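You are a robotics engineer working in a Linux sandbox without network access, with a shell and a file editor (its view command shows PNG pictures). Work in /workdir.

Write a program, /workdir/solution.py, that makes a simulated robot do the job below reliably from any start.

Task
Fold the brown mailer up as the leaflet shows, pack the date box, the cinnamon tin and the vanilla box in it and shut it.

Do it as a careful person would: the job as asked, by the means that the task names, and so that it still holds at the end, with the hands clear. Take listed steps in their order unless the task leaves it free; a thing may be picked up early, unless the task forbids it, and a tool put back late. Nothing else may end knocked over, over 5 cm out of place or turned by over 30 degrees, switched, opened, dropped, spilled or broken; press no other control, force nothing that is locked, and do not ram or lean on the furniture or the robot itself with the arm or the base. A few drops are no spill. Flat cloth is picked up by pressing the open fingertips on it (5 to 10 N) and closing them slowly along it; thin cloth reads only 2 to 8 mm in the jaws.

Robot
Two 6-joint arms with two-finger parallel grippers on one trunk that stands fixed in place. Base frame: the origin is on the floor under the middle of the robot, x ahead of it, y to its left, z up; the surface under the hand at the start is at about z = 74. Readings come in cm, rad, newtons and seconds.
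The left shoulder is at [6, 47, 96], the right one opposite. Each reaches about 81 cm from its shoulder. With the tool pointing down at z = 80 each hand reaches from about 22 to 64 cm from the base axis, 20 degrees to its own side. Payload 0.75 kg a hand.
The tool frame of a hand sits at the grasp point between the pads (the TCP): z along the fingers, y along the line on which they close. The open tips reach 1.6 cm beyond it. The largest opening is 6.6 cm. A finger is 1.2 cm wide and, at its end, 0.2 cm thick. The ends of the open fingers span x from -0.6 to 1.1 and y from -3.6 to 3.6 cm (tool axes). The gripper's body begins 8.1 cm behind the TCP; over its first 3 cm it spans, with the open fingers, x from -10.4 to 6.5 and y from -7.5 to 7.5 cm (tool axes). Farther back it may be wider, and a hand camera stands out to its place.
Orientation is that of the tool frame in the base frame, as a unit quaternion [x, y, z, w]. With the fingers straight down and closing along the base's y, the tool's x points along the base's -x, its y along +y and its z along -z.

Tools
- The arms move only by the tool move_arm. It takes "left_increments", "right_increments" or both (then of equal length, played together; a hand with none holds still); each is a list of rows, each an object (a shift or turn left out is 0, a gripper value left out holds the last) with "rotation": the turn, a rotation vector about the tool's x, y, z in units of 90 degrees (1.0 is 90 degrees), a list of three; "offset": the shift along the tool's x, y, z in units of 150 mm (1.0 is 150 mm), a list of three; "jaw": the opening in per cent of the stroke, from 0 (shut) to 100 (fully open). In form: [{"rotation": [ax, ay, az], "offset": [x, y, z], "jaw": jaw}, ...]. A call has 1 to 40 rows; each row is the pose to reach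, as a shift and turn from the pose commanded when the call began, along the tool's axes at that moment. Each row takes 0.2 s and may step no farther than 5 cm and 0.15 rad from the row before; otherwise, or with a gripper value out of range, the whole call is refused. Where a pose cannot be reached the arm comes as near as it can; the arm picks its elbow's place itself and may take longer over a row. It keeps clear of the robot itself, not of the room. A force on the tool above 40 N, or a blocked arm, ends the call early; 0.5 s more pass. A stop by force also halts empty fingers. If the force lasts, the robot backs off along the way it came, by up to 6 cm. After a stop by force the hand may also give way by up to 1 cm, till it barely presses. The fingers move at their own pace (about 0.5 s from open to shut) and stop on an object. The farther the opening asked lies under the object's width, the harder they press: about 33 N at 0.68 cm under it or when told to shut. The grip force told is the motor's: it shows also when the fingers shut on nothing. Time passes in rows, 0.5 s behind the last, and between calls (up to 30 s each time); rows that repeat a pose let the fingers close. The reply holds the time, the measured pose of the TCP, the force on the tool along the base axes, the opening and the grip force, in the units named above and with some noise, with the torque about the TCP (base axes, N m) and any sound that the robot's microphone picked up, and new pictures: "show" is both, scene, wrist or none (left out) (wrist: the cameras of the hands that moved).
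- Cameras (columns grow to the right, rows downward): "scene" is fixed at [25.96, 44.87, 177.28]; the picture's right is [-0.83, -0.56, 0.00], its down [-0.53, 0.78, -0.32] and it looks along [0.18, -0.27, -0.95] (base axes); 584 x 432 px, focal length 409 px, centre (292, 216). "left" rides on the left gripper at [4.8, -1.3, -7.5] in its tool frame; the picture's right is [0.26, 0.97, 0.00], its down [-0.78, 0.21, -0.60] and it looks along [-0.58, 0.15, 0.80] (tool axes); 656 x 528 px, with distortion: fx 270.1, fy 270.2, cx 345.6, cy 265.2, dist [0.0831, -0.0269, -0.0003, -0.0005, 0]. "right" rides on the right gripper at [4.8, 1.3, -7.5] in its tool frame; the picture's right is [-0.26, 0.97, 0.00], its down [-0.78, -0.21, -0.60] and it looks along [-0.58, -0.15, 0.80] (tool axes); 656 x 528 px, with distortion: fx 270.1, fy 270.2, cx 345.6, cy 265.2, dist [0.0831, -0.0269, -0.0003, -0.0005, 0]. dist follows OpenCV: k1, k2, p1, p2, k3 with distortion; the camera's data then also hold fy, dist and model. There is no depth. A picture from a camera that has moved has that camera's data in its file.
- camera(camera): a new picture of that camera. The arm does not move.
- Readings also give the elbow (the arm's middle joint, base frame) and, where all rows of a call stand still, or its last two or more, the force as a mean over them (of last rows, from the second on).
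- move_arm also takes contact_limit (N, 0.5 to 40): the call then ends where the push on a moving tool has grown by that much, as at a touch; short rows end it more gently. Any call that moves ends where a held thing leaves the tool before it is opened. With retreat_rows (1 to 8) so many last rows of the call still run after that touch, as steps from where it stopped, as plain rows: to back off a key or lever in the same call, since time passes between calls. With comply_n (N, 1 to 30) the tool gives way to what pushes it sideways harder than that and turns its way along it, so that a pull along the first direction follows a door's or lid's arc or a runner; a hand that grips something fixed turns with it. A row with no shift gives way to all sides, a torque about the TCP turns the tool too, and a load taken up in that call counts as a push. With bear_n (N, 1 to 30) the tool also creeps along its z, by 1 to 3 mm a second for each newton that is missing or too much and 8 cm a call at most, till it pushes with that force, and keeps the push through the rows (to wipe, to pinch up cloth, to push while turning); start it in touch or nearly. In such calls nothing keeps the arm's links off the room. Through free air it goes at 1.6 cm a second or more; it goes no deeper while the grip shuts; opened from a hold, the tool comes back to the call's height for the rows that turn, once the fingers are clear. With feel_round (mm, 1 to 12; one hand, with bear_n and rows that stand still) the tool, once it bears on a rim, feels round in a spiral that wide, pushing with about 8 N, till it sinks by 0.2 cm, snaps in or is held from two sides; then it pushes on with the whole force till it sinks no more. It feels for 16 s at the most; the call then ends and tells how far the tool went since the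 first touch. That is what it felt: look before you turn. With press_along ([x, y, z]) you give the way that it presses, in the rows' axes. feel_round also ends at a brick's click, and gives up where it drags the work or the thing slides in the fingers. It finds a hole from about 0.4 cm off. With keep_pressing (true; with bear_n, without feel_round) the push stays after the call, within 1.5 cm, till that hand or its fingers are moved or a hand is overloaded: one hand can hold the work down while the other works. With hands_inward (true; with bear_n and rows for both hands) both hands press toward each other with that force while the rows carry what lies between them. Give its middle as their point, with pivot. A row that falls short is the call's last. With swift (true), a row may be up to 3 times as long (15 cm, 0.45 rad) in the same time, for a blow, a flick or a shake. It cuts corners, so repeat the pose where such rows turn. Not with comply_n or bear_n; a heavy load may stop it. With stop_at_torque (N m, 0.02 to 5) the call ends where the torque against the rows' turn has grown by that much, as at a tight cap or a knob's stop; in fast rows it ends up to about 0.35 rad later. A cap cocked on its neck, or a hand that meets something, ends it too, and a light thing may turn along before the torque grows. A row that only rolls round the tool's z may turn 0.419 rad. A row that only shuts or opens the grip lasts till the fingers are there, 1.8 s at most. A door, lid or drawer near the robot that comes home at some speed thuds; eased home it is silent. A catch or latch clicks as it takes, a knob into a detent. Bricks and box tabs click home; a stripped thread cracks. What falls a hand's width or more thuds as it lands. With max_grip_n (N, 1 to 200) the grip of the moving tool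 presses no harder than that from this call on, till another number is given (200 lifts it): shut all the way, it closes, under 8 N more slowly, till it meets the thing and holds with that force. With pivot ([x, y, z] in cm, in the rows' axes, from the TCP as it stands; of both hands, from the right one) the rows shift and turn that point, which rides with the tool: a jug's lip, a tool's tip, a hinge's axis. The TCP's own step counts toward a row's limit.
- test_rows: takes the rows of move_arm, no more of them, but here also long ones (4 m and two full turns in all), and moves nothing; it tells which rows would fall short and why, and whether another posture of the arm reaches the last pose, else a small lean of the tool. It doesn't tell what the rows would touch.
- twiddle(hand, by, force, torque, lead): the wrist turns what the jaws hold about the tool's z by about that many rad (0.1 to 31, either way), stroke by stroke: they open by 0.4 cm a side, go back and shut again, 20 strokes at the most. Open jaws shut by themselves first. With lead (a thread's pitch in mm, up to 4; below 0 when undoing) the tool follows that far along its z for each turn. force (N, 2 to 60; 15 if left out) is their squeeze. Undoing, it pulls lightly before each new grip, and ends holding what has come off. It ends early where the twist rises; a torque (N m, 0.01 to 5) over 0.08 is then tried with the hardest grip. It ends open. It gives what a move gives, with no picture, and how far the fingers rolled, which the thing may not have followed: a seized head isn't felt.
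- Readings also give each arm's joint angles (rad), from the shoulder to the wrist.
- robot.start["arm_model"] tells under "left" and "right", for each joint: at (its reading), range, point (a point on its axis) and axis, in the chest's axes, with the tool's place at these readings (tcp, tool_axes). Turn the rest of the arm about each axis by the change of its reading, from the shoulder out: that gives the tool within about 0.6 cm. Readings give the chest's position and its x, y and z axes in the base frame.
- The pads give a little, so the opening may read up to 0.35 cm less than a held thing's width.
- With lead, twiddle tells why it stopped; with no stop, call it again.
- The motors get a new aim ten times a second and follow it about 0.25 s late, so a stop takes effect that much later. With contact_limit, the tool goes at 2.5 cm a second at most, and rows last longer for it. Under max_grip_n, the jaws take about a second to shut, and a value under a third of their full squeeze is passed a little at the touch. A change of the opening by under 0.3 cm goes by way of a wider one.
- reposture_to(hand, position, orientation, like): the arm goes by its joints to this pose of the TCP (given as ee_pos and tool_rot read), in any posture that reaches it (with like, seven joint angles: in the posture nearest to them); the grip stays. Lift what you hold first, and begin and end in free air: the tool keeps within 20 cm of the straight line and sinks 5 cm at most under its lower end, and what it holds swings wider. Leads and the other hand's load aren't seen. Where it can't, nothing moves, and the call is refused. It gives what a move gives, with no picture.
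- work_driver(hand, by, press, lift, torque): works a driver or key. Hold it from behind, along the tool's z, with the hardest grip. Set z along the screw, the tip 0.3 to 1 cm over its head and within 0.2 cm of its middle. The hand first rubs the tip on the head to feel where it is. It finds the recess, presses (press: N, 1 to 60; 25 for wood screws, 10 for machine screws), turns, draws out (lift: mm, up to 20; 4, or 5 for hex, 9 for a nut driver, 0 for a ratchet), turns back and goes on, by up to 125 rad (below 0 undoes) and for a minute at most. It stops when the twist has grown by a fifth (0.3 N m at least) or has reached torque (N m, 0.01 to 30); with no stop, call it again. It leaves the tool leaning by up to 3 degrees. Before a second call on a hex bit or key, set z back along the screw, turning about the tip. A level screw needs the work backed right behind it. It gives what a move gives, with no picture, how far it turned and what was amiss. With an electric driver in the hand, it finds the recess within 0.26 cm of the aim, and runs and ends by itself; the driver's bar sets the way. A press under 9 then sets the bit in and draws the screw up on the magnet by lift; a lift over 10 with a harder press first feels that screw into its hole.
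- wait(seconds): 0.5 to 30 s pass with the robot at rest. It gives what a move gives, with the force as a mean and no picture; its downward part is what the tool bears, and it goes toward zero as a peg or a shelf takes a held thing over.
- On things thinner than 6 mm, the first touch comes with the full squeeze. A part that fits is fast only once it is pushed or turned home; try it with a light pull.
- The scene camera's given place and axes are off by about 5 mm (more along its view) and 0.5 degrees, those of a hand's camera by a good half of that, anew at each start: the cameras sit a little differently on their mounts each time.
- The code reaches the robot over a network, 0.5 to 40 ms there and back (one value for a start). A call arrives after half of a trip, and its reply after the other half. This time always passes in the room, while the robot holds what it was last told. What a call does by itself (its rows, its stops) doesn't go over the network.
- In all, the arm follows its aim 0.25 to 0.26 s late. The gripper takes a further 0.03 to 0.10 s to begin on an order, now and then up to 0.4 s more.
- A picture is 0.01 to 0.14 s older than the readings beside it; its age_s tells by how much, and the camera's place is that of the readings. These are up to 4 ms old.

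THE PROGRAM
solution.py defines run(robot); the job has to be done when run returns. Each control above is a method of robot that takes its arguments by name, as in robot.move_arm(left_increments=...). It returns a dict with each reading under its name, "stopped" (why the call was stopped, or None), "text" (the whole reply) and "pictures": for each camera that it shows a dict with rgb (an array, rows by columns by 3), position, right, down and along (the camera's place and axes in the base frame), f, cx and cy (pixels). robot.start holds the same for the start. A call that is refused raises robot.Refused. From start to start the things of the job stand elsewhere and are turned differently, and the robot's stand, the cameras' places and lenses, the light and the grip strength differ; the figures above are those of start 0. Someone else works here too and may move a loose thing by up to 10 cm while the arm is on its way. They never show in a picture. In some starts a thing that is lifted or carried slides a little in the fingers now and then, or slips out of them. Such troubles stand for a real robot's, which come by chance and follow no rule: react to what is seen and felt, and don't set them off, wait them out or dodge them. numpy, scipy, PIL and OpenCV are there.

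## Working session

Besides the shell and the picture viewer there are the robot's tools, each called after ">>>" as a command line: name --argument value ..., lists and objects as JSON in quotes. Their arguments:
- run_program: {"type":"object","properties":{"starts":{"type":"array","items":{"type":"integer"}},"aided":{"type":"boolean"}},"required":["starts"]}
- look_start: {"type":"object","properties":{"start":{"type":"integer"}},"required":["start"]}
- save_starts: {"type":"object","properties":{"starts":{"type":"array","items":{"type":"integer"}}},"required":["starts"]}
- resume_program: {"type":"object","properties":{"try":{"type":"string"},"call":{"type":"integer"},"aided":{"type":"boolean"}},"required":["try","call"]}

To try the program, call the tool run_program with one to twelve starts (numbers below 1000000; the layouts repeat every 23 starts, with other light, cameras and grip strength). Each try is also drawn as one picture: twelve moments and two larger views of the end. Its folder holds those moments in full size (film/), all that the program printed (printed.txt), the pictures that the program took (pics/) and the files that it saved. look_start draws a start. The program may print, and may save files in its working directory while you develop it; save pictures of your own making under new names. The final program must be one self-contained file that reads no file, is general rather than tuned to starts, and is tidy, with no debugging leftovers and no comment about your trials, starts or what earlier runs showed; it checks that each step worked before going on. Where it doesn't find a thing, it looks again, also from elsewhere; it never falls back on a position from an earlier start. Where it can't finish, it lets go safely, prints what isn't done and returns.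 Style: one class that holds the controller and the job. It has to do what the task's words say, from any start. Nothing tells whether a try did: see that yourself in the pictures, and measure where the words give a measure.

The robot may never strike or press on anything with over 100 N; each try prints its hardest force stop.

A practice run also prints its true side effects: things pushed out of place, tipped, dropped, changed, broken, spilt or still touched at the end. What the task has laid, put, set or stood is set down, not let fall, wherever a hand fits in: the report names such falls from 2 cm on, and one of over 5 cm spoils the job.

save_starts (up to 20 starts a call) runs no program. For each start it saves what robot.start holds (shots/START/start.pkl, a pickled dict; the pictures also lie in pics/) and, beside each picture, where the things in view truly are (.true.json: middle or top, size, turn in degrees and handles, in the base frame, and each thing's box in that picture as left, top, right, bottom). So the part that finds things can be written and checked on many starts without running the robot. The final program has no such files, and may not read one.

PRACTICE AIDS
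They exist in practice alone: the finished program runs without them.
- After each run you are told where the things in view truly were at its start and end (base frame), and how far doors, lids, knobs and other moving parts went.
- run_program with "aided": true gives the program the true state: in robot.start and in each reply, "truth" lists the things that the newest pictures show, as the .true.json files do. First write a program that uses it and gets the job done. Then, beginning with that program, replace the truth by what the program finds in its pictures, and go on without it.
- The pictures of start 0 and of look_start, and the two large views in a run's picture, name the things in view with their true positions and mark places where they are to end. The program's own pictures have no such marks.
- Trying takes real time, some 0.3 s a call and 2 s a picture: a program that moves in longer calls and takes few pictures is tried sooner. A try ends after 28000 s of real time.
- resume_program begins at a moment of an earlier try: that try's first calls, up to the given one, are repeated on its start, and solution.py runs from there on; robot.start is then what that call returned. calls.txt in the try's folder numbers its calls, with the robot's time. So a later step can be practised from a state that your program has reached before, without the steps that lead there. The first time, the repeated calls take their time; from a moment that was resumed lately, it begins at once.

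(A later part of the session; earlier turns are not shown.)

```bash
cd /workdir; cat src/p4_track.py src/p5_fold.py
```

```text
    # ------------------------------------------------------------------------------ following the folding

    @staticmethod
    def colours(view):
        """Hue (higher for card than for wood), warmth and brightness of a picture."""
        red, green, blue = np.moveaxis(view["log"], -1, 0)
        return 0.7 * (green - blue) - (red - green), red - blue, green

    def learn_tints(self, view):
        """Notes the colours of the flat blank and of the table around it."""
        points, normals = self.blank_edges()
        card, wood = (np.median([sample(image, project(view, place(self.box, points + out * normals)))
                                 for image in self.colours(view)], axis=1) for out in (-1.2, 1.5))
        self.tints = (*card, max(card[0] - wood[0], 0.04))

    def cues(self, view):
        """Two images of double size: how much each pixel is like card, and like an edge. Both are 0 on the arms."""
        (hue, warmth, light), (card_hue, card_warmth, card_light, contrast) = self.colours(view), self.tints
        grey = (warmth < card_warmth - 0.22) & (light < card_light) | (light < card_light - 1.5)
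        free = 1 - cv2.dilate(grey.astype(np.float32), cv2.getStructuringElement(cv2.MORPH_ELLIPSE, (5, 5)))
        card = np.minimum.reduce([1.2 + 2 * (hue - card_hue) / contrast, 3 - np.abs(warmth - card_warmth - 0.1) / 0.12,
                                  3 - (hue - card_hue) / 0.05])
        shade = np.log(cv2.GaussianBlur(view["rgb"].astype(np.float32).mean(2), (0, 0), 0.5) + 4)
        steepness = np.log(np.hypot(*np.gradient(shade)) + 0.015)
        edge = cv2.GaussianBlur(steepness, (0, 0), 0.8) - cv2.GaussianBlur(steepness, (0, 0), 3.0)
        return [cv2.resize(image * free, None, fx=2, fy=2) for image in (np.clip(card, -1, 1), edge)]

    @staticmethod
    def drawing(view, box, folds):
        """The mailer in a picture of double size, with 1 on its faces and 2 on its edges, and where that part lies."""
        frames = panel_frames(folds)
        shapes = [place(box @ frames[name], corners) for name, corners in PANEL_CORNERS.items()]
        shapes.sort(key=lambda shape: shape[:, 2].min() + shape[:, 2].max())
        pixels = 2 * project(view, np.vstack(shapes)) + 0.5
        size = 2 * np.array(view["rgb"].shape[1::-1])
        low, high = np.clip(pixels.min(0) - 3, 0, size - 1).astype(int), np.clip(pixels.max(0) + 4, 1, size).astype(int)
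        canvas = np.zeros((high - low)[::-1], np.uint8)
        for outline in np.split(np.int32(16 * (pixels - low) + 0.5), np.cumsum([len(shape) for shape in shapes])[:-1]):
            cv2.fillConvexPoly(canvas, outline, 1, shift=4)
            cv2.polylines(canvas, [outline], True, 2, 2, shift=4)
        return canvas, np.s_[low[1]:high[1], low[0]:high[0]]

    def likeness(self, view, cues, box, folds):
        canvas, part = self.drawing(view, box, folds)
        return 0.25 * cues[0][part][canvas > 0].sum() + cues[1][part][canvas == 2].sum()

    def fit_mailer(self, view, creases=(), aloft=False):
        """The mailer's state as a view has it. The named creases may stand at any angle, and a loose back wall may
        have given a little. A mailer that no hand holds may have been moved; one that is aloft may be tilted."""
        cues = self.cues(view)
        names = [name for name in PANELS if name in creases or name == "back" and not (self.lies_flat(name) or self.fixed(name))]
        start = self.box if aloft else on_table(*footing(self.box))
        if not self.held:
            changes = itertools.product(range(-12, 13, 3), range(-12, 13, 3), np.radians(range(-24, 25, 12)))
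            start = max((on_table(*footing(start) + change) for change in changes),
                        key=lambda box: self.likeness(view, (cues[0], cues[1] / 4), box, self.folds))
        usual = np.array([0, 0, 0, 0, 0] + [self.folds[name] for name in names])
        spread = np.array([1, 1, 4, 8 * aloft, 4 * aloft] + [6 if name in creases else 2 for name in names])

        def state(values):
            box = shift((*values[:2], 0)) @ start @ turn(UP, values[2]) @ nudge(np.r_[0, 0, 0, np.radians(values[3:5]), 0])
            box = shift((TABLE - place(box, PANEL_CORNERS["floor"] * (1, 1, 0))[:, 2].min()) * UP) @ box
            return box, {**self.folds, **dict(zip(names, values[5:]))}

        def corners(values):
            box, frames = state(values)[0], panel_frames(state(values)[1])
            return project(view, np.vstack([place(box @ frames[name], PANEL_CORNERS[name]) for name in PANELS])).ravel()

        def best_of(trials, blur):
            blurred = cues[0], edges[blur]
            return max(trials, key=lambda trial: self.likeness(view, blurred, *state(trial))
                       - 12 * np.log1p(((trial - usual) / (spread + 1e-9)) ** 2).sum())

        rounds = ((5, 6), (3, 3), (1.5, 1.5), (0.7, 0.7), (0.1, 0.3))
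        edges = {blur: cv2.GaussianBlur(cues[1], (0, 0), blur) * (1 + blur / 3) for blur, _ in rounds}
        values, units = usual, np.diag(spread)[spread > 0]
        for blur, step in rounds:
            for name in creases if 0.5 < blur < 5 else ():
                chosen = np.arange(len(usual)) == 5 + names.index(name)
                angles = np.arange(*crease_range(name), 3.0)
                values = best_of([values, *(np.where(chosen, angle, values) for angle in angles)], blur)
            effects = np.array([corners(values + 0.01 * way) - corners(values) for way in units]) / 0.01
            evened = np.linalg.inv(effects @ effects.T + 8 * np.eye(len(units)))
            for mix in np.vstack([np.eye(len(units)), evened / np.diag(evened)[:, None]]):
                stride = min(step / np.abs(mix @ effects).max(), 1) * mix @ units
                values = best_of(values + np.outer((0, 1, -1, 2, -2), stride), blur)
        box, folds = state(values)
        canvas, part = self.drawing(view, box, folds)
        require((cues[0][part][canvas > 0] > 0).mean() > 0.3, "the mailer is not to be seen")
        return dict(folds, box=box)

    def fixed(self, name):
        """Whether locked walls hold a crease."""
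        if name in ("floor", "front", "back"):
            return name == "floor" or len(self.locked) == 2
        return name.split()[0] in self.locked and not name.endswith("wing")

    def observe(self, *creases, aloft=False):
        """Looks how the mailer stands. A pinched ear is hidden, but it lies between the pads."""
        self.assume(self.fit_mailer(self.look("scene"), creases, aloft))
        if self.held.get("left") == EAR:
            across, _, normal = self.panel(EAR)[:3, :3].T @ self.here("left")[:3, 1]
            self.folds[EAR] += np.degrees(np.arctan(across / normal))

    # ---------------------------------------------------------------------------------------- the goods

    @staticmethod
    def patches(view, image, height, low=(15, -58), high=(67, 45), cell=0.15):
        """The outlines (x, y) of the patches where an image is positive, laid on a plane at this height."""
        x, y = np.meshgrid(*(np.arange(a, b, cell) for a, b in zip(low, high)))
        mask = np.uint8(sample(image, project(view, np.stack([x, y, np.full_like(x, height)], -1))) > 0)
        mask = cv2.morphologyEx(mask, cv2.MORPH_CLOSE, np.ones((3, 3)))
        mask = cv2.morphologyEx(mask, cv2.MORPH_OPEN, np.ones((2, 2)))
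        return [np.float32(outline[:, 0] * cell + low) for outline in cv2.findContours(mask, cv2.RETR_EXTERNAL, cv2.CHAIN_APPROX_NONE)[0]]

    @staticmethod
    def good_colour(view, name):
        """An image that is positive where a view has a good's colour: orange, red or purple."""
        red, green, blue = np.moveaxis(view["log"], -1, 0)
        redness, yellowness, lit = red - green, green - blue, view["log"].max(2) - np.percentile(red, 95)
        return np.minimum.reduce({
            "date box": [redness - 0.28 - np.maximum(np.abs(redness - yellowness) - 0.15, 0), lit + 0.9],
            "cinnamon tin": [redness - 0.1 - 1.5 * np.abs(yellowness - 0.03), lit + 1.6],
            "vanilla box": [redness + 0.05, -yellowness - 0.1, lit + 2.0]}[name])

    def find_good(self, view, name, foot):
        """The pose of a good that stands at this height and is wholly in view, or None."""
        colour, (length, width, height) = self.good_colour(view, name), GOODS[name]
        for least in (0, 0.05, 0.1, 0.16):
            for outline in sorted(self.patches(view, colour - least, foot + height / 2), key=cv2.contourArea)[:-9:-1]:
                middle, sides, angle = cv2.minAreaRect(outline)
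                if (-0.8 < max(sides) - length < 2 and -0.6 < min(sides) - width < 2
                        and cv2.contourArea(cv2.convexHull(outline)) > 0.85 * np.prod(sides)):
                    return shift((foot - TABLE) * UP) @ on_table(*middle, np.radians(angle + 90 * (sides[1] > sides[0])))
        return None

    def fit_good(self, name, frame, spread):
        """Refines a good's pose, by about these shifts and turns, in a picture from the right hand.
        Returns it, or None if the good isn't there."""
        view = self.look("right")
        mask = np.uint8(self.good_colour(view, name) > 0.12)
        outlines = cv2.findContours(cv2.morphologyEx(mask, cv2.MORPH_OPEN, np.ones((3, 3))), cv2.RETR_EXTERNAL, cv2.CHAIN_APPROX_SIMPLE)[0]
        cue = np.where(view["rgb"].max(2) < 45, 0, -1).astype(np.float32)
        for outline in outlines:
            if cv2.contourArea(outline) > 150:
                cv2.fillConvexPoly(cue, cv2.convexHull(outline), 1)

        def covered(trial):
            outline = cv2.convexHull(np.int32(project(view, place(trial, good_points(name))) / 2))
            return cue[::2, ::2][cv2.fillConvexPoly(np.zeros_like(mask[::2, ::2]), outline, 1) > 0]

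        ways = np.diag(spread)[np.array(spread) > 0]
        ways = [*ways, *(a + sign * b for a, b in itertools.combinations(ways, 2) for sign in (1, -1))]
        for step, way in itertools.product((1, 0.5, 0.5, 0.25, 0.12), ways):
            frame = max((frame @ nudge(k * step * way) for k in (0, 1, -1)), key=lambda trial: covered(trial).sum())
        seen = covered(frame)
        return frame if (seen > 0).sum() > max(3 * (seen < 0).sum(), 200) else None

    def find_goods(self):
        """Finds the white board and the goods that are still to be packed, on it or beside it."""
        view = self.look("scene")
        _, warmth, light = self.colours(view)
        white = np.minimum(self.tints[1] - 0.15 - warmth, light - self.tints[2] + 0.15)
        patches = self.patches(view, white, TABLE + BOARD)
        require(patches, "the goods' board is not to be seen")
        board = cv2.boxPoints(cv2.minAreaRect(max(patches, key=cv2.contourArea)))
        self.goods = {}
        for name, foot in itertools.product(GOODS, (TABLE + BOARD, TABLE)):
            spot = None if name in self.packed or name in self.goods else self.find_good(view, name, foot)
            if spot is not None and (cv2.pointPolygonTest(board, tuple(spot[:2, 3]), False) > 0) == (foot > TABLE):
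                self.goods[name] = spot
        rim = np.vstack([np.c_[board, np.zeros(4)], along_edges([*board, board[0]], 2)[0]])
        points = [np.linspace(rim, rim.mean(0), 6).reshape(-1, 3) + (TABLE + BOARD) * UP, rim + (TABLE + 0.15) * UP]
        points += [place(spot, good_points(name)) for name, spot in self.goods.items()]
        self.clutter = balls(np.vstack(points))

    # ---------------------------------------------------------------------------------------- holding down

    def felt(self, hand):
        return np.array(self.reply[f"{hand}_wrist_force"])

    def bear(self, hand, force):
        """Presses down until the tool feels this force."""
        for _ in range(12):
            missing = force - self.felt(hand)[2]
            if abs(missing) < 1 + force / 10:
                return
            self.move(hand, push=self.push[hand] - np.clip(0.6 * missing, -10, 6) * UP, hold=1)

    def touch_down(self, hand, plan, force):
        """Lowers the fingertips along a plan's first steps on to what lies there, and presses on it."""
        self.move(hand, jaw=STROKE)
        self.travel(hand, plan["chain"][0])
        self.confirm()
        self.move(hand, plan["path"][1])
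        self.move(hand, shift(0.05 * UP) @ plan["path"][2], step=0.5, hold=1)
        self.bear(hand, force)

    def give_way(self, hand, tip=TIP):
        """Takes the place where a fingertip has got to as the aim."""
        gap = place(self.here(hand), tip) - place(self.aimed(hand), tip)
        self.steer(hand, self.track(hand, self.aim[hand], [shift(gap) @ self.aimed(hand)])[-1], False)

    def lift_off(self, hand):
        """Takes the pressing fingertips off."""
        self.move(hand)
        self.move(hand, shift(6 * UP) @ self.aimed(hand))

    def lies_flat(self, name):
        return name is None or abs(self.folds[name]) < 12 and self.lies_flat(PANELS[name][0])

    def press_plans(self, hand, spots, tilts=(0, 9, 18, 27, 36, 45)):
        """Ways to set the open fingertips on spots (u, v) of panels that lie flat, the most upright first."""
        for tilt, spot, swerve, roll in itertools.product(tilts, spots, (0, 20, -20, 40, -40), (0, 180)):
            point = place(self.box, (*spot, CARD))
            heading, corner = self.bearing(hand, point) + swerve, TIP + (0.5 - roll / 180, 0, 0)
            yield {"steps": [(tool(point + height * UP, heading, tilt, roll, corner), STROKE, {}) for height in (6, 1, 0)],
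                   "touch": [name for name in PANELS if self.lies_flat(name)]}

    def drag_plans(self, states):
        """Ways to slide the mailer through states with the left fingertips pressed on it. It turns the better the
        longer their way is."""
        spots = [spot for name, spot in PRESS_SPOTS.items() if self.lies_flat(name)]
        spots.sort(key=lambda spot: -np.linalg.norm((states[-1]["box"] - self.box) @ (*spot, 0, 1)))
        for spot in spots:
            for plan in self.press_plans("left", [spot], (36, 27, 45, 18, 9)):
                grip = np.linalg.inv(self.box) @ plan["steps"][-1][0]
                yield dict(plan, steps=plan["steps"] + [(state["box"] @ grip, STROKE, state) for state in states])

    def swept(self, hand, plan):
        """All the room that a hand and the mailer take up during a plan."""
        parts = [part for q, (_, jaw, _) in zip(plan["chain"], plan["steps"]) for part in self.arm_points(hand, q, jaw)]
        return np.vstack(parts + [self.card_points(state, self.moved_by(state)) for _, _, state in plan["steps"]])

    @staticmethod
    def moved_by(state):
        """The panels that move with these creases."""
        names = []
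        for name, (parent, *_) in PANELS.items():
            if name in state or parent in names:
                names.append(name)
        return names

    # ---------------------------------------------------------------------------------------- ploughing

    def plough_plans(self, name, contacts):
        """Ways to lift a flat panel by pushing the rear fingertip against its edge: friction carries it.
        A contact is a point of the edge and the heading of the push, both on the blank."""
        for (u, v, heading), tilt, roll in itertools.product(contacts, (15, 5), (90, -90)):
            tip, along = TIP - (0, np.sign(roll) * STROKE / 2, 0), about_z(np.radians(heading))[:, 0]
            facing = self.box @ tool((0, 0, 0), heading, tilt, roll)
            states = [{name: angle} for angle in (0, 0, 0, *range(0, 43, 7))]
            points = [place(self.box, (u, v, height) - 0.7 * along) for height in (4.5, 0.9, 0.05)]
            points += [place(self.panel(name, state), (u, v, 0.1)) for state in states[3:]]
            yield {"steps": [(pose(facing[:3, :3], point) @ shift(-tip), STROKE, state)
                             for point, state in zip(points, states)],
                   "touch": [name], "tip": tip, "spots": list(self.spots_along((u, v), along[:2])),
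                   "ways": [self.panel(name, state)[:3, :3] @ along for state in states[3:]]}

    def spots_along(self, start, way):
        """Spots well inside flat panels on a line over the blank, the farthest first."""
        flat = [np.float32(PANELS[name][3]) for name in PANELS if self.lies_flat(name)]
        for distance in range(48, 17, -3):
            spot = start + distance * way
            if all(any(cv2.pointPolygonTest(shape, tuple(spot + gap), True) > -0.4 for shape in flat)
                   for gap in ((0, 0), (3, 0), (0, 3), (-3, 0), (0, -3))):
                yield spot

    def plough(self, hand, plan, force):
        """Follows a plough plan while the other hand holds the blank. Returns the angle that the panel will keep."""
        path, tip, ways = plan["path"], plan["tip"], plan["ways"]
        self.touch_down(hand, plan, 4)
        down, angle = self.push[hand][2] + 2, 0.0
        for _ in range(8):
            self.give_way(hand, tip)
            self.move(hand, push=7 * ways[0] + down * UP, hold=1)
            if (place(self.here(hand), tip) - place(path[3], tip)) @ ways[0] > 1.8:
                self.move(hand, shift(-2 * ways[0] + UP / 2) @ path[2], step=1.5)
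                return RAISED_EAR
            if -self.felt(hand) @ ways[0] > max(self.felt(hand)[2], 0) + 3.5:
                break
            down += np.clip(0.5 * (self.felt(hand)[2] - 2), -1.5, 5)
        push = force
        self.move(hand, push=push * ways[0] + (down + 1) * UP, hold=1)
        self.give_way(hand, tip)
        offset = shift(place(self.aimed(hand), tip) - place(path[3], tip))
        for waypoint, way in zip(path[4:], ways[1:]):
            push = min(push + 0.6 * (force + self.felt(hand) @ way), force + 8)
            self.move(hand, offset @ waypoint, push=push * way, step=0.3)
            if -self.felt(hand) @ way < 6:
                break
            angle = np.degrees(np.arcsin(np.clip((place(self.here(hand), tip)[2] - TABLE) / 5.75, 0, 1))) - 19
        else:
            self.move(hand, push=(0, 0, 0), step=1.0)
        self.move(hand, shift(-2.5 * ways[0] + UP) @ self.aimed(hand), step=1.5)
        return angle

    # ------------------------------------------------------------------------------ scooping and pinching

    @staticmethod
    def pinch_pose(point, heading, roll):
        """The tool's pose on the blank's drawing when it pinches the card with its fingertips at a point."""
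        return tool((*point, CARD / 2), heading, 90, roll)

    def scoop_steps(self, name, pinch, depth, state):
        """Slips the lower finger under a panel's raised edge and lifts the panel till it lies along the finger."""
        under = self.panel(name, state) @ shift((STROKE - CARD) / 2 * UP) @ pinch
        tip = TIP - (0, np.sign(under[2, 1]) * STROKE / 2, 0)
        edge = place(self.panel(name) @ pinch, TIP - (0, 0, depth))
        edge[2] = max(edge[2] - 1.45, TABLE + 0.45)
        inward = unit(under[:3, 2] * (1, 1, 0))
        points = [edge - 3.5 * inward + 5 * UP, edge - 1.8 * inward, edge + 0.9 * inward]
        return [(pose(under[:3, :3], point) @ shift(-tip), STROKE, {}) for point in points] + [(under, STROKE, state)]

    def held_steps(self, name, pinch, states):
        return [(self.panel(name, state) @ pinch, 0, state) for state in states]

    def ear_plans(self, then=()):
        """Ways to scoop up the left back ear and to pinch it, and then to take it through states."""
        for angle, entry, skew in itertools.product((45, 55), (10, 0, -15, -30), (33, 27)):
            first = self.pinch_pose((-15.75, 10.2 + entry / 25) + 2.9 * about_z(np.radians(-entry))[:2, 0], -entry, -90)
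            pinch = self.pinch_pose((-12.6, 11.1), -skew, -90)
            steps = self.scoop_steps(EAR, first, 2.9, {EAR: angle}) + self.scoop_steps(EAR, pinch, 2.9, {EAR: angle})[-1:]
            yield {"steps": steps + self.held_steps(EAR, pinch, [{EAR: angle}]), "touch": [EAR, "back"],
                   "later": [self.panel(EAR, state) @ pinch for state in then]}

    def scoop_plan(self, then=()):
        with self.imagining({EAR: max(self.folds[EAR], 17 * self.lies_flat("back"))}):
            return next(self.vetted("left", self.ear_plans(then), self.clutter, 0.6), None)

    def plan_ear(self, scooping):
        """Plans for holding the blank down and for lifting its left back ear, to go with a plan for scooping it."""
        contacts = [(-15.75, 11.7, -heading) for heading in (18, 26, 34, 42)] + [(-14.6, 12.4, -58), (-15.75, 9.2, 0)]
        scoop = self.swept("left", scooping)
        with self.imagining({EAR: 0, "back": 0}):
            for plough in self.vetted("left", self.plough_plans(EAR, contacts), self.clutter):
                room = np.vstack([self.clutter, scoop, self.swept("left", plough)])
                for holding in self.vetted("right", self.press_plans("right", plough["spots"]), room, 1.2):
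                    return holding, plough
        return None
```

```bash
cd /workdir; cat src/p6_work.py
```

```text
    # ------------------------------------------------------------------------------ pinching and pushing

    def pinch_plans(self, name, spots, headings, then=(), opening=5.0, rolls=(90, -90)):
        """Ways to take a panel that stands free between the fingers, and then to take it through states."""
        for heading, spot, roll in itertools.product(headings, spots, rolls):
            pinch = self.pinch_pose(spot, heading, roll)
            there = self.panel(name) @ pinch
            steps = [(there @ shift((0, 0, -back)), opening, {}) for back in (7, 3.5, 0)]
            yield {"steps": steps + self.held_steps(name, pinch, [{}, *then]), "touch": self.neighbours(name)}

    def neighbours(self, name):
        """A panel and those that go on from it in its plane."""
        return [name] + [other for other, (parent, *_) in PANELS.items() if parent == name and abs(self.folds[other]) < 30
                         or other == PANELS[name][0] and abs(self.folds[name]) < 30]

    def holding_steps(self, hand, name, states):
        """The steps that take the panel which a hand holds through states."""
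        return self.held_steps(name, np.linalg.inv(self.panel(name)) @ self.aimed(hand), states)

    def against(self, name, state, frame, jaw, face=-1):
        """The tool's pose, shifted till the fingers just touch a panel's outer face (or, with 1, its inner one)."""
        panel, half = self.panel(name, state), FINE_FINGER[0] + (0, jaw / 2, 0)
        points = place(np.linalg.inv(panel) @ frame, np.vstack([half, half * (1, -1, 1)]))
        gap = (face * (points[over_panel(name, points), 2] - CARD / 2)).min(initial=9) - CARD / 2
        return shift(-face * gap * panel[:3, 2]) @ frame

    def push_plans(self, name, spots, states, facings, force, off=1.5, also=(), jaw=0):
        """Ways to take a panel through states with the fingertips on its outer face, on one spot or on one for each
        state. Facings are the tool's heading, tilt and roll in the mailer's frame, evenly spread over the states."""
        states = [dict(state, push=force * (k > 0) * self.panel(name, state)[:3, 2]) for k, state in enumerate(states)]
        spots = np.broadcast_to(spots, (len(states), 2))
        for course in facings:
            course = [np.interp(np.linspace(0, 1, len(states)), np.linspace(0, 1, len(part)), part) for part in zip(*course)]
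            frames = [pose((self.box @ tool((0, 0, 0), *facing))[:3, :3], place(self.panel(name, state), (*spot, 0)))
                      for state, spot, *facing in zip(states, spots, *course)]
            steps = [(self.against(name, state, frame @ shift(-TIP), jaw), jaw, state) for frame, state in zip(frames, states)]
            near = shift(-off * self.panel(name, states[0])[:3, 2]) @ steps[0][0]
            yield {"steps": [(near @ shift((0, 0, -5)), jaw, {}), (near, jaw, {})] + steps, "touch": [name, *also]}

    def ear_push_plans(self, side, wall, last_angle):
        ear, sign = f"{side} {wall} ear", 1 if wall == "back" else -1
        inward, toward = 90 + 90 * SIDE[side], -SIDE[side] * sign
        facings = [((inward + toward * first, tilt, roll), (inward + toward * last, tilt, roll))
                   for first, last, tilt, rolls in [(-10, 30, 50, (180, 90)) if sign > 0 else (-10, 15, 35, (90, -90))]
                   for roll in rolls]
        states = [{ear: angle} for angle in np.linspace(self.folds[ear], last_angle, 9)]
        return self.push_plans(ear, (14.6 * SIDE[side], 10.2 * sign), states, facings, 2.0)

    def roll_plans(self, side):
        """Ways to stand a side's outer wall up, to roll its inner wall over and to squeeze the two together."""
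        sign, (outer, top, inner) = SIDE[side], (f"{side} {name}" for name in ("outer", "top", "inner"))
        rolled = (self.folds[top] + self.folds[inner]) / 2
        states = [{outer: angle} for angle in np.linspace(self.folds[outer], 90, 5)]
        states += [{outer: 90, top: angle, inner: angle} for angle in np.linspace(rolled, 90, 10)[1:]]
        for v, skew, roll in itertools.product((-1, -2, 0), (0, 12, 24), (90, -90)):
            steps = []
            for state in states:
                wall = self.panel(outer, state)
                spot = place(self.panel(inner, state), (22.8 * sign, v, 0))
                across = place(np.linalg.inv(wall), spot)[2]
                roll_angle = state.get(top, 0)
                jaw = min(STROKE * (state[outer] - self.folds[outer]) / (90 - self.folds[outer]),
                          across + np.interp(roll_angle, (45, 55, 80), (9, 1.5, 0)))
                facing = wall @ self.pinch_pose((0, 0), 90 + sign * (90 - skew), roll)
                lead = TIP + (0, np.sign(facing[:3, 1] @ wall[:3, 2]) * jaw / 2, 0)
                frame = pose(facing[:3, :3], spot) @ shift(-lead)
                if roll_angle < 30:
                    frame = self.against(inner, state, frame, jaw)
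                steps.append((frame, jaw, dict(state, push=2.5 * (roll_angle < 70) * self.panel(inner, state)[:3, 2])))
            near = shift(-1.5 * self.panel(inner)[:3, 2]) @ steps[0][0]
            yield {"steps": [(near @ shift((0, 0, -5)), 0, {}), (near, 0, {})] + steps,
                   "touch": [outer, top, inner, f"{side} front ear", f"{side} back ear"]}

    def flap_plans(self, side):
        """Ways to scoop up a side's flap and to raise it."""
        sign, outer, inner = SIDE[side], f"{side} outer", f"{side} inner"
        for angle, entry, roll in itertools.product((45, 55), (0, 15, -15), (90, -90)):
            pinch = self.pinch_pose((22.5 * sign, -2.5), 90 + 90 * sign + entry, roll)
            under = shift((STROKE - CARD) / 2 * UP) @ pinch
            steps = self.scoop_steps(inner, pinch, 3.0, {outer: angle})[:3]
            tip = TIP - (0, np.sign(steps[0][0][2, 1]) * STROKE / 2, 0)
            for raised in np.arange(5, 86, 10):
                frame = self.panel(inner, {outer: max(raised, angle)}) @ under
                spot = place(self.panel(inner, {outer: raised}), (sign * np.interp(raised, (0, angle), (24.3, 22.5)), -2.5, 0))
                steps.append((pose(frame[:3, :3], spot) @ shift(-tip), STROKE, {outer: raised}))
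            yield {"steps": steps, "touch": [outer, f"{side} top", inner]}

    @staticmethod
    def creased(angle):
        """The back wall folded forward, with its ears bent out of the side walls' way."""
        ears = np.interp(angle, (100, 150), (0, -55))
        return {"back": angle, "left back ear": ears, "right back ear": ears}

    def ramp_plans(self):
        """Ways to hold the right fingers where the right back ear comes down on them and is bent back."""
        ear, last = "right back ear", self.creased(CREASE)
        for tilt, heading, roll in itertools.product((60, 55, 64), (180, 165, 195), (180, 0)):
            facing = self.box @ tool((0, 0, 0), heading, tilt, roll)
            frame = pose(facing[:3, :3], place(self.panel(ear, last), (13.3, 10.4, CARD))) @ shift(-TIP)
            frame = self.against(ear, last, frame, 0, 1)
            steps = [(frame, 0, self.creased(angle)) for angle in np.linspace(90, CREASE, 12)]
            yield {"steps": [(frame @ shift((0, 0, -6)), 0, {})] + steps, "touch": [ear, "right outer"]}

    def wall_plans(self, side):
        """Ways to take a side's double wall between the fingers, from above."""
        for roll, tilt in itertools.product((180, 0) if side == "right" else (180,), (0, 8, -8, 16)):
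            grip = self.box @ tool((9.98 * SIDE[side], -1, 3.6), 90, tilt, roll)
            yield {"steps": [(grip @ shift((0, 0, -back)), jaw, {}) for back, jaw in ((8.5, 4), (4.5, 4), (0, 4), (0, 0))],
                   "touch": [f"{side} {name}" for name in SIDE_PANELS if name != "wing"]}

    def berths(self, name):
        """Where a good's foot may be set down in the mailer. The hand fits in only with its fingers closing along
        the mailer, so the wide goods lie across; the long one lies along on top, and is leaned to get it there."""
        length, width, _ = GOODS[name]
        height = CARD + sum(GOODS[other][2] for other in self.packed)
        if length < 11:
            spots = [shift((0, 0.3 + part * (11.2 - length), height)) @ turn(UP, 90) for part in (0, -0.2, -0.45, 0.2)]
        else:
            spots = [shift((u, v, height)) @ turn((1, 0, 0), 20, (0, -width / 2, 0)) for u in (0, 0.5, -0.5) for v in (0, -0.5, 0.5)]
        return [self.box @ spot @ turn(UP, flip) for spot in spots for flip in (0, 180)]

    def setting_plans(self, name, in_hand):
        """Ways to set a good down in the mailer, given its pose in the tool's frame."""
        for berth in self.berths(name):
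            setting = berth @ np.linalg.inv(in_hand)
            over = shift((TABLE + 10 - berth[2, 3]) * UP) @ setting
            way = shift(-7 * self.box[:3, 1]) @ over, over, shift(UP) @ setting, setting
            yield {"steps": [(frame, GOODS[name][1] + 0.6, {}) for frame in way]}

    def taking_plans(self, name):
        """Ways to take a good from where it lies, in a grip with which it can be set down in the mailer."""
        length, width, _ = GOODS[name]
        for tilt, ahead in ((25, 0.9), (25, 0), (30, 0.9), (20, 0)) if length < 11 else ((0, 0), (12, 0), (24, 0)):
            grip = tool((ahead, 0, 0.55), 0, tilt, 180)
            if next(self.vetted("right", self.setting_plans(name, np.linalg.inv(grip)), margin=0.1), None):
                for flip in (0, 180):
                    taking = self.goods[name] @ turn(UP, flip) @ grip
                    yield {"steps": [(shift(rise * UP) @ taking, min(width + 2.4, STROKE), {}) for rise in (8.5, 2.5, 0)],
                           "in hand": np.linalg.inv(grip)}

    def closing_states(self):
        """The flap is bent in first; then the lid comes down, with the flap just behind the front wall."""
        states = [{"lid": lid, "flap": flap} for lid, flap in np.linspace((self.folds["lid"], self.folds["flap"]), (7, 106), 5)]
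        states += [{"lid": angle, "flap": np.interp(angle, (7, 50, 56, 66), (106, 112, 112, 108))}
                   for angle in (*np.linspace(7, 50, 7)[1:], 55, 60, 66)]
        return states + [{"lid": angle, "flap": 180 - angle} for angle in (74, 82, 90)]

    def lid_plans(self):
        """Ways to push the lid shut."""
        facings = [((heading, 70, roll), (heading, 20, roll)) for heading in (-90, -80, -100) for roll in (180, 0)]
        return self.push_plans("lid", (0, 22.5), self.closing_states()[4:], facings, 2.0, 2.5, also=["flap"], jaw=5)

    def tuck_plans(self):
        """Ways to bend the flap down with a level finger laid over its edge, to keep it bent with the fingertip and to
        guide it down behind the front wall."""
        states = self.closing_states()[:14]
        slopes = np.radians([min(state["lid"] + state["flap"], 100) for state in states])
        spots = np.c_[np.zeros(14), 32.2 - 2.1 * np.sin(slopes) + 0.8 * np.cos(slopes) - np.r_[np.zeros(12), 0.5, 1.1]]
        tilts = np.array([88, 88, 88, 88, 88, 84, 80, 76] + [72] * 6)
        for heading, roll, less in itertools.product((85, 70), (0, 180), (0, 8)):
            facings = np.c_[np.full(14, heading), tilts - less, np.full(14, roll)]
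            yield from self.push_plans("flap", spots, states, [facings], 2.0)
```

```bash
cd /workdir; sed -n 1,270p src/p7_job.py
```

```text
    # --------------------------------------------------------------------------- taking hold, letting go

    def begin(self, hand, plans, margin=0.8, things=None):
        """Goes to the start of the first plan that the arm can follow, and returns its further steps."""
        for plan in self.vetted(hand, plans, things, margin):
            self.move(hand, jaw=plan["steps"][0][1])
            self.travel(hand, plan["chain"][0])
            self.confirm()
            return plan["steps"][1:]
        raise RuntimeError(f"the {hand} hand cannot get to its work")

    def confirm(self):
        """Makes sure that a mailer which no hand holds still stands where it was seen."""
        if not self.held:
            seen = self.fit_mailer(self.look("scene"))["box"]
            require(apart(seen, self.box) < 1.1, "the mailer has been moved")

    def grip(self, hand, name):
        """Checks that a panel is between the shut fingers."""
        self.held[hand] = name
        require(self.reply[f"{hand}_width"] > 0.08, f"the {name} is not in the {hand} hand")

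    def pinch(self, hand, name, plans, margin=0.8, things=None):
        """Pinches a panel by the first plan that the arm can follow, and returns the plan's further steps."""
        steps = self.begin(hand, plans, margin, things)
        self.follow(hand, steps[:2], step=1.5)
        self.follow(hand, steps[2:3], hold=4)
        self.grip(hand, name)
        return steps[3:]

    def withdraw(self, hand):
        """Draws the fingers straight back, or up where the arm cannot go so far."""
        for back, rise in ((7, 0), (6, 2), (5, 0), (4, 4), (2, 6), (0, 6)):
            goal = shift(rise * UP) @ self.aimed(hand) @ shift((0, 0, -back))
            if self.leeway(self.track(hand, self.aim[hand], [goal], 1.5)[1:]) > -0.03:
                self.move(hand, goal, step=1.5)
                return

    def let_go(self, hand, opening=4):
        """Opens a pinch, draws the fingers off and takes the hand aside."""
        self.move(hand)
        self.move(hand, jaw=opening, hold=1)
        self.held.pop(hand, None)
        self.withdraw(hand)
        self.park(hand)

    def routes(self, station, folds):
        """Clear ways for the mailer to slide to a station, or to a place beside it that is farther from the goods,
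        while creases go to these angles."""
        start, least = footing(self.box), min(self.card_gap({}) - 0.2, 1.0)
        for gap, aside in itertools.product((2.2, 1.3), (0, 1.5, 3, 4, 5, 6, 7.5)):
            way = np.array([station[0], station[1] + aside, np.radians(station[2])]) - start
            if not gap <= min(self.card_gap({"box": on_table(*start + way), **folds}), 3) < gap + 0.9:
                continue
            way[2] = (way[2] + np.pi) % (2 * np.pi) - np.pi
            for spin, bow in itertools.product((way[2], way[2] - np.sign(way[2]) * 2 * np.pi), BOWS):
                parts = np.linspace(0, 1, int(max(np.linalg.norm(way[:2]) / 3, abs(spin) / 0.15, 7 * bool(folds))) + 2)[1:]
                states = [{"box": on_table(*start + part * np.r_[way[:2], spin] + abs(np.sin(np.pi * part)) ** 0.6 * np.r_[bow, 0]),
                           **{name: np.interp(part, (0, 1), (self.folds[name], angle)) for name, angle in folds.items()}}
                          for part in parts]
                if abs(spin) < 4 and all(self.card_gap(state) > least for state in states):
                    yield states

    def carry(self, hand, station, folds={}):
        """Slides the mailer to a station by the panel that a hand holds."""
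        name = self.held[hand]
        plans = ({"steps": self.holding_steps(hand, name, states), "from": self.aim[hand], "avoid": [],
                  "touch": [name, "floor", "lid", "flap"]} for states in self.routes(station, folds))
        plan = next(self.vetted(hand, plans, margin=0.3), None)
        require(plan, "the mailer has no clear way")
        self.follow(hand, plan["steps"], step=1.5, hold=1)
        self.grip(hand, name)
        self.stands[station] = self.box

    def stands_at(self, station, within=2.0):
        return station in self.stands and apart(self.box, self.stands[station]) < within

    def fetch(self, station, plan_work):
        """Drags the mailer toward a station until there is a plan for some work on it, and returns that plan."""
        for _ in range(4):
            work = plan_work()
            if work:
                return work
            routes = itertools.islice(self.routes(station, {}), 3)
            plan = next(self.vetted("left", (plan for states in routes for plan in self.drag_plans(states))), None)
            require(plan, "the mailer cannot be dragged")
            self.touch_down("left", plan, 10)
            down = self.push["left"]
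            self.follow("left", [(frame, jaw, dict(state, push=down)) for frame, jaw, state in plan["steps"][3:]], step=0.8, hold=2)
            self.lift_off("left")
            self.park("left")
            self.observe()
        raise RuntimeError("the mailer is out of reach")

    def hold_front(self, hand):
        """Pinches the front wall and holds it upright, with the mailer pressed on the table."""
        spots, headings = ([(-4, -11), (0, -11)], (60, 50, 70)) if hand == "right" else ([(0, -11), (3, -11)], (90, 110, 70))
        if hand not in self.held:
            self.pinch(hand, "front", self.pinch_plans("front", spots, headings))
            self.follow(hand, self.holding_steps(hand, "front", [{"front": 90.5, "push": -13 * UP}]), step=0.5, hold=1)
            self.observe()

    def bring_to(self, station):
        """Has the left hand take a mailer with a finished side to a station, unless it stands there."""
        if not self.stands_at(station):
            if "right" in self.locked:
                self.hold_front("left")
            else:
                self.pinch("left", "left outer", self.wall_plans("left"), -0.5)
            if "right" in self.held:
                self.let_go("right")
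            self.carry("left", station)
            self.let_go("left")
            self.observe(*(name for name in ("front", "back", "right front ear", "right back ear") if not self.fixed(name)))

    # ------------------------------------------------------------------------- the back and front walls

    def creasing_states(self):
        """The states through which the back wall is raised and creased, if the mailer has a clear way."""
        with self.imagining({EAR: 45}):
            route = next(self.routes(CREASING, {"back": 90, EAR: 0}), None)
        require(route, "the blank has no clear way")
        return route + [dict(route[-1], **self.creased(angle)) for angle in (120, 150, CREASE)]

    def plan_lifting(self):
        """Plans for holding the blank down and for ploughing its ear up, if all that follows is within reach."""
        scooping = self.scoop_plan(self.creasing_states())
        return scooping and (self.plan_ear(scooping) if self.lies_flat("back") else (None, None))

    def scoop_ear(self):
        """Gets the left back ear off the table and between the left fingers."""
        holding, plough = self.fetch(LIFTING, self.plan_lifting)
        if holding:
            self.touch_down("right", holding, 26)
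            self.held["right"] = "floor"
            self.observe()
            for _ in range(3):
                if self.folds[EAR] < RAISED_EAR:
                    self.folds[EAR] = max(self.folds[EAR], self.plough("left", plough, 18))
                    self.note("left", "ploughed %.0f" % self.folds[EAR])
            self.observe()
        steps = self.begin("left", self.ear_plans(self.creasing_states()), 0.5, self.clutter)
        self.follow("left", steps[:1], step=1.5)
        self.follow("left", steps[1:4], step=0.8)
        self.follow("left", steps[4:], step=0.7, hold=2)
        if holding:
            self.lift_off("right")
            del self.held["right"]
            self.park("right")
        if self.reply["left_width"] < 0.08:
            self.folds[EAR] = 0
        self.grip("left", EAR)

    def pinch_ear(self, spot, headings):
        """Pinches the left ear of a back wall that stands."""
        def plan():
            return next(self.vetted("left", self.pinch_plans(EAR, [spot], headings, rolls=[-90]), margin=0.3), None)

        self.pinch("left", EAR, [self.fetch(LIFTING, plan)], 0.3)

    def crease_back(self):
        """Folds the back wall nearly on to the floor, so that it springs back to upright."""
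        if self.folds["back"] < 55:
            self.scoop_ear()
        else:
            self.pinch_ear((-12.1, 11.1), (-33, -40))
        self.carry("left", CREASING, {"back": 90, EAR: min(self.folds[EAR] + 12, 0)})
        self.observe("back", aloft=True)
        flat = on_table(*footing(self.box))
        states = [dict(self.creased(angle), box=flat) for angle in (*range(90, 151, 10), 158, 164, 170, CREASE)]
        for state in states:
            force = np.interp(state["back"], (90, CREASE), (5, 15))
            state["push"] = force * (self.panel("back", state)[:3, 2] if state["back"] > 125 else -UP)
            state[EAR] = np.interp(state["back"], (100, 150), (self.folds[EAR], -55))
        steps = self.holding_steps("left", EAR, states)
        self.follow("left", steps[:1], step=0.8)
        ramp = self.begin("right", self.ramp_plans())
        self.move("right", ramp[0][0], step=1.5, hold=1)
        self.follow("left", steps[1:8], step=0.8)
        for step in steps[8:]:
            if self.felt("left")[2] < 27:
                self.follow("left", [step], step=0.8, hold=1)
        self.bear("left", 33)
        self.note("left", "creased %.0f" % self.folds["back"])
        self.robot.wait(seconds=14)
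        self.follow("left", [(frame, jaw, dict(state, push=-3 * UP)) for frame, jaw, state in steps[7::-1]], step=1, hold=1)
        self.withdraw("right")
        self.park("right")
        self.grip("left", EAR)
        self.folds["right back ear"] = -40
        self.observe("back", aloft=True)
        self.carry("left", FIRST_SIDE, {EAR: 0})
        self.let_go("left")
        self.folds[EAR] = -12
        self.observe("back", EAR, "right back ear")
        require(self.folds["back"] > 78, "the back wall is not up")

    def rock_back(self):
        """Takes the mailer by its ear, in a grip that keeps clear of the wing, and rocks it back so that its front rises.
        The ear gives, so it looks where the mailer has got to."""
        if self.folds["back"] < 70:
            self.crease_back()
        self.pinch_ear((-12.2, 10.3), (-25, -20, -30))
        self.observe(aloft=True)
        for _ in range(3):
            if not (self.stands_at(FIRST_SIDE, 3.0) and self.card_gap({}) > 1.2):
                self.carry("left", FIRST_SIDE)
                self.observe(aloft=True)
        flat = on_table(*footing(self.box))
        states = [{"box": rocked(flat, angle), EAR: np.interp(angle, (20, 66), (self.folds[EAR], 33))} for angle in range(11, 67, 11)]
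        self.follow("left", self.holding_steps("left", EAR, states), step=1.5, hold=1)
        self.assume({"box": rocked(self.box, -19), "back": self.folds["back"] - 19, "right back ear": -15})
        self.observe("back", aloft=True)
        require(self.box[2, 1] < -0.45, "the mailer's front does not rise")

    def front_plans(self):
        """Ways to pinch the front wall by its right end, and to stand it up on a mailer that lies flat."""
        flat = on_table(*place(self.box, (0, 6.15, 0))[:2], footing(self.box)[2]) @ shift((0, -6.15, 0))
        states = [{"front": np.interp(part, (0, 1), (self.folds["front"], 91)), "box": box} for part, box in
                  zip(np.linspace(0, 1, 7)[1:], between(self.box, flat, 99, max(np.arccos(min(self.box[2, 2], 1)), 0.01) / 5.99) + [flat] * 5)]
        return self.pinch_plans("front", [(8.2, -10.9)], (135, 125, 145), states, STROKE)

    def raise_front(self):
        """Has the right hand stand the front wall up and hold it."""
        if self.folds["front"] < 30:
            self.rock_back()
        else:
            self.fetch(FIRST_SIDE, lambda: next(self.vetted("right", self.front_plans(), self.clutter, 0.4), None))
        steps = self.pinch("right", "front", self.front_plans(), 0.4, self.clutter)
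        if "left" in self.held:
            self.let_go("left")
            self.folds[EAR] = 5
        self.follow("right", steps, step=1.5, hold=1)
        self.observe("back", EAR, "right back ear")
        if not self.stands_at(FIRST_SIDE, 3.0):
            self.carry("right", FIRST_SIDE)
        self.move("right", push=-12 * UP, hold=1)
        self.observe()

    # ------------------------------------------------------------------------------------ the side walls

    def fold_ear(self, side, wall):
        """Creases an ear so far that it springs back to a right angle."""
        ear = f"{side} {wall} ear"
        steps = self.begin("left", self.ear_push_plans(side, wall, 149), -1.0)
        self.follow("left", steps, step=1.2, hold=1)
        self.robot.wait(seconds=12)
        self.follow("left", [(frame, jaw, {ear: state[ear]}) for frame, jaw, state in steps[-2:3:-1]], step=1.5)
        self.withdraw("left")
        self.park("left")
        self.folds[ear] = 90
        self.observe(ear)
        require(self.folds[ear] > 75, f"the {ear} is not in")

    def raise_flap(self, side):
        """Has the right hand lift the mailer, slips a left finger under a side's flap and creases it upward."""
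        outer, resting, holding = f"{side} outer", dict(self.folds, box=self.box), self.aimed("right")
        self.move("right", shift(3.5 * UP) @ holding, step=1, hold=1)
        self.assume({"box": rocked(self.box, 11), "front": self.folds["front"] - 8})
        self.observe(aloft=True)
        steps = self.begin("left", self.flap_plans(side), 0)
        self.follow("left", steps[:1], step=1.5)
        self.follow("left", steps[1:4], step=0.8, hold=1)
        self.move("right", holding, push=-15 * UP, step=1, hold=1)
        self.assume(resting)
        steps = next(self.vetted("left", self.flap_plans(side), margin=-1))["steps"]
        self.follow("left", steps[5:], step=1, hold=1)
        self.robot.wait(seconds=6)
        self.follow("left", steps[-2:5:-1], step=1.5)
```

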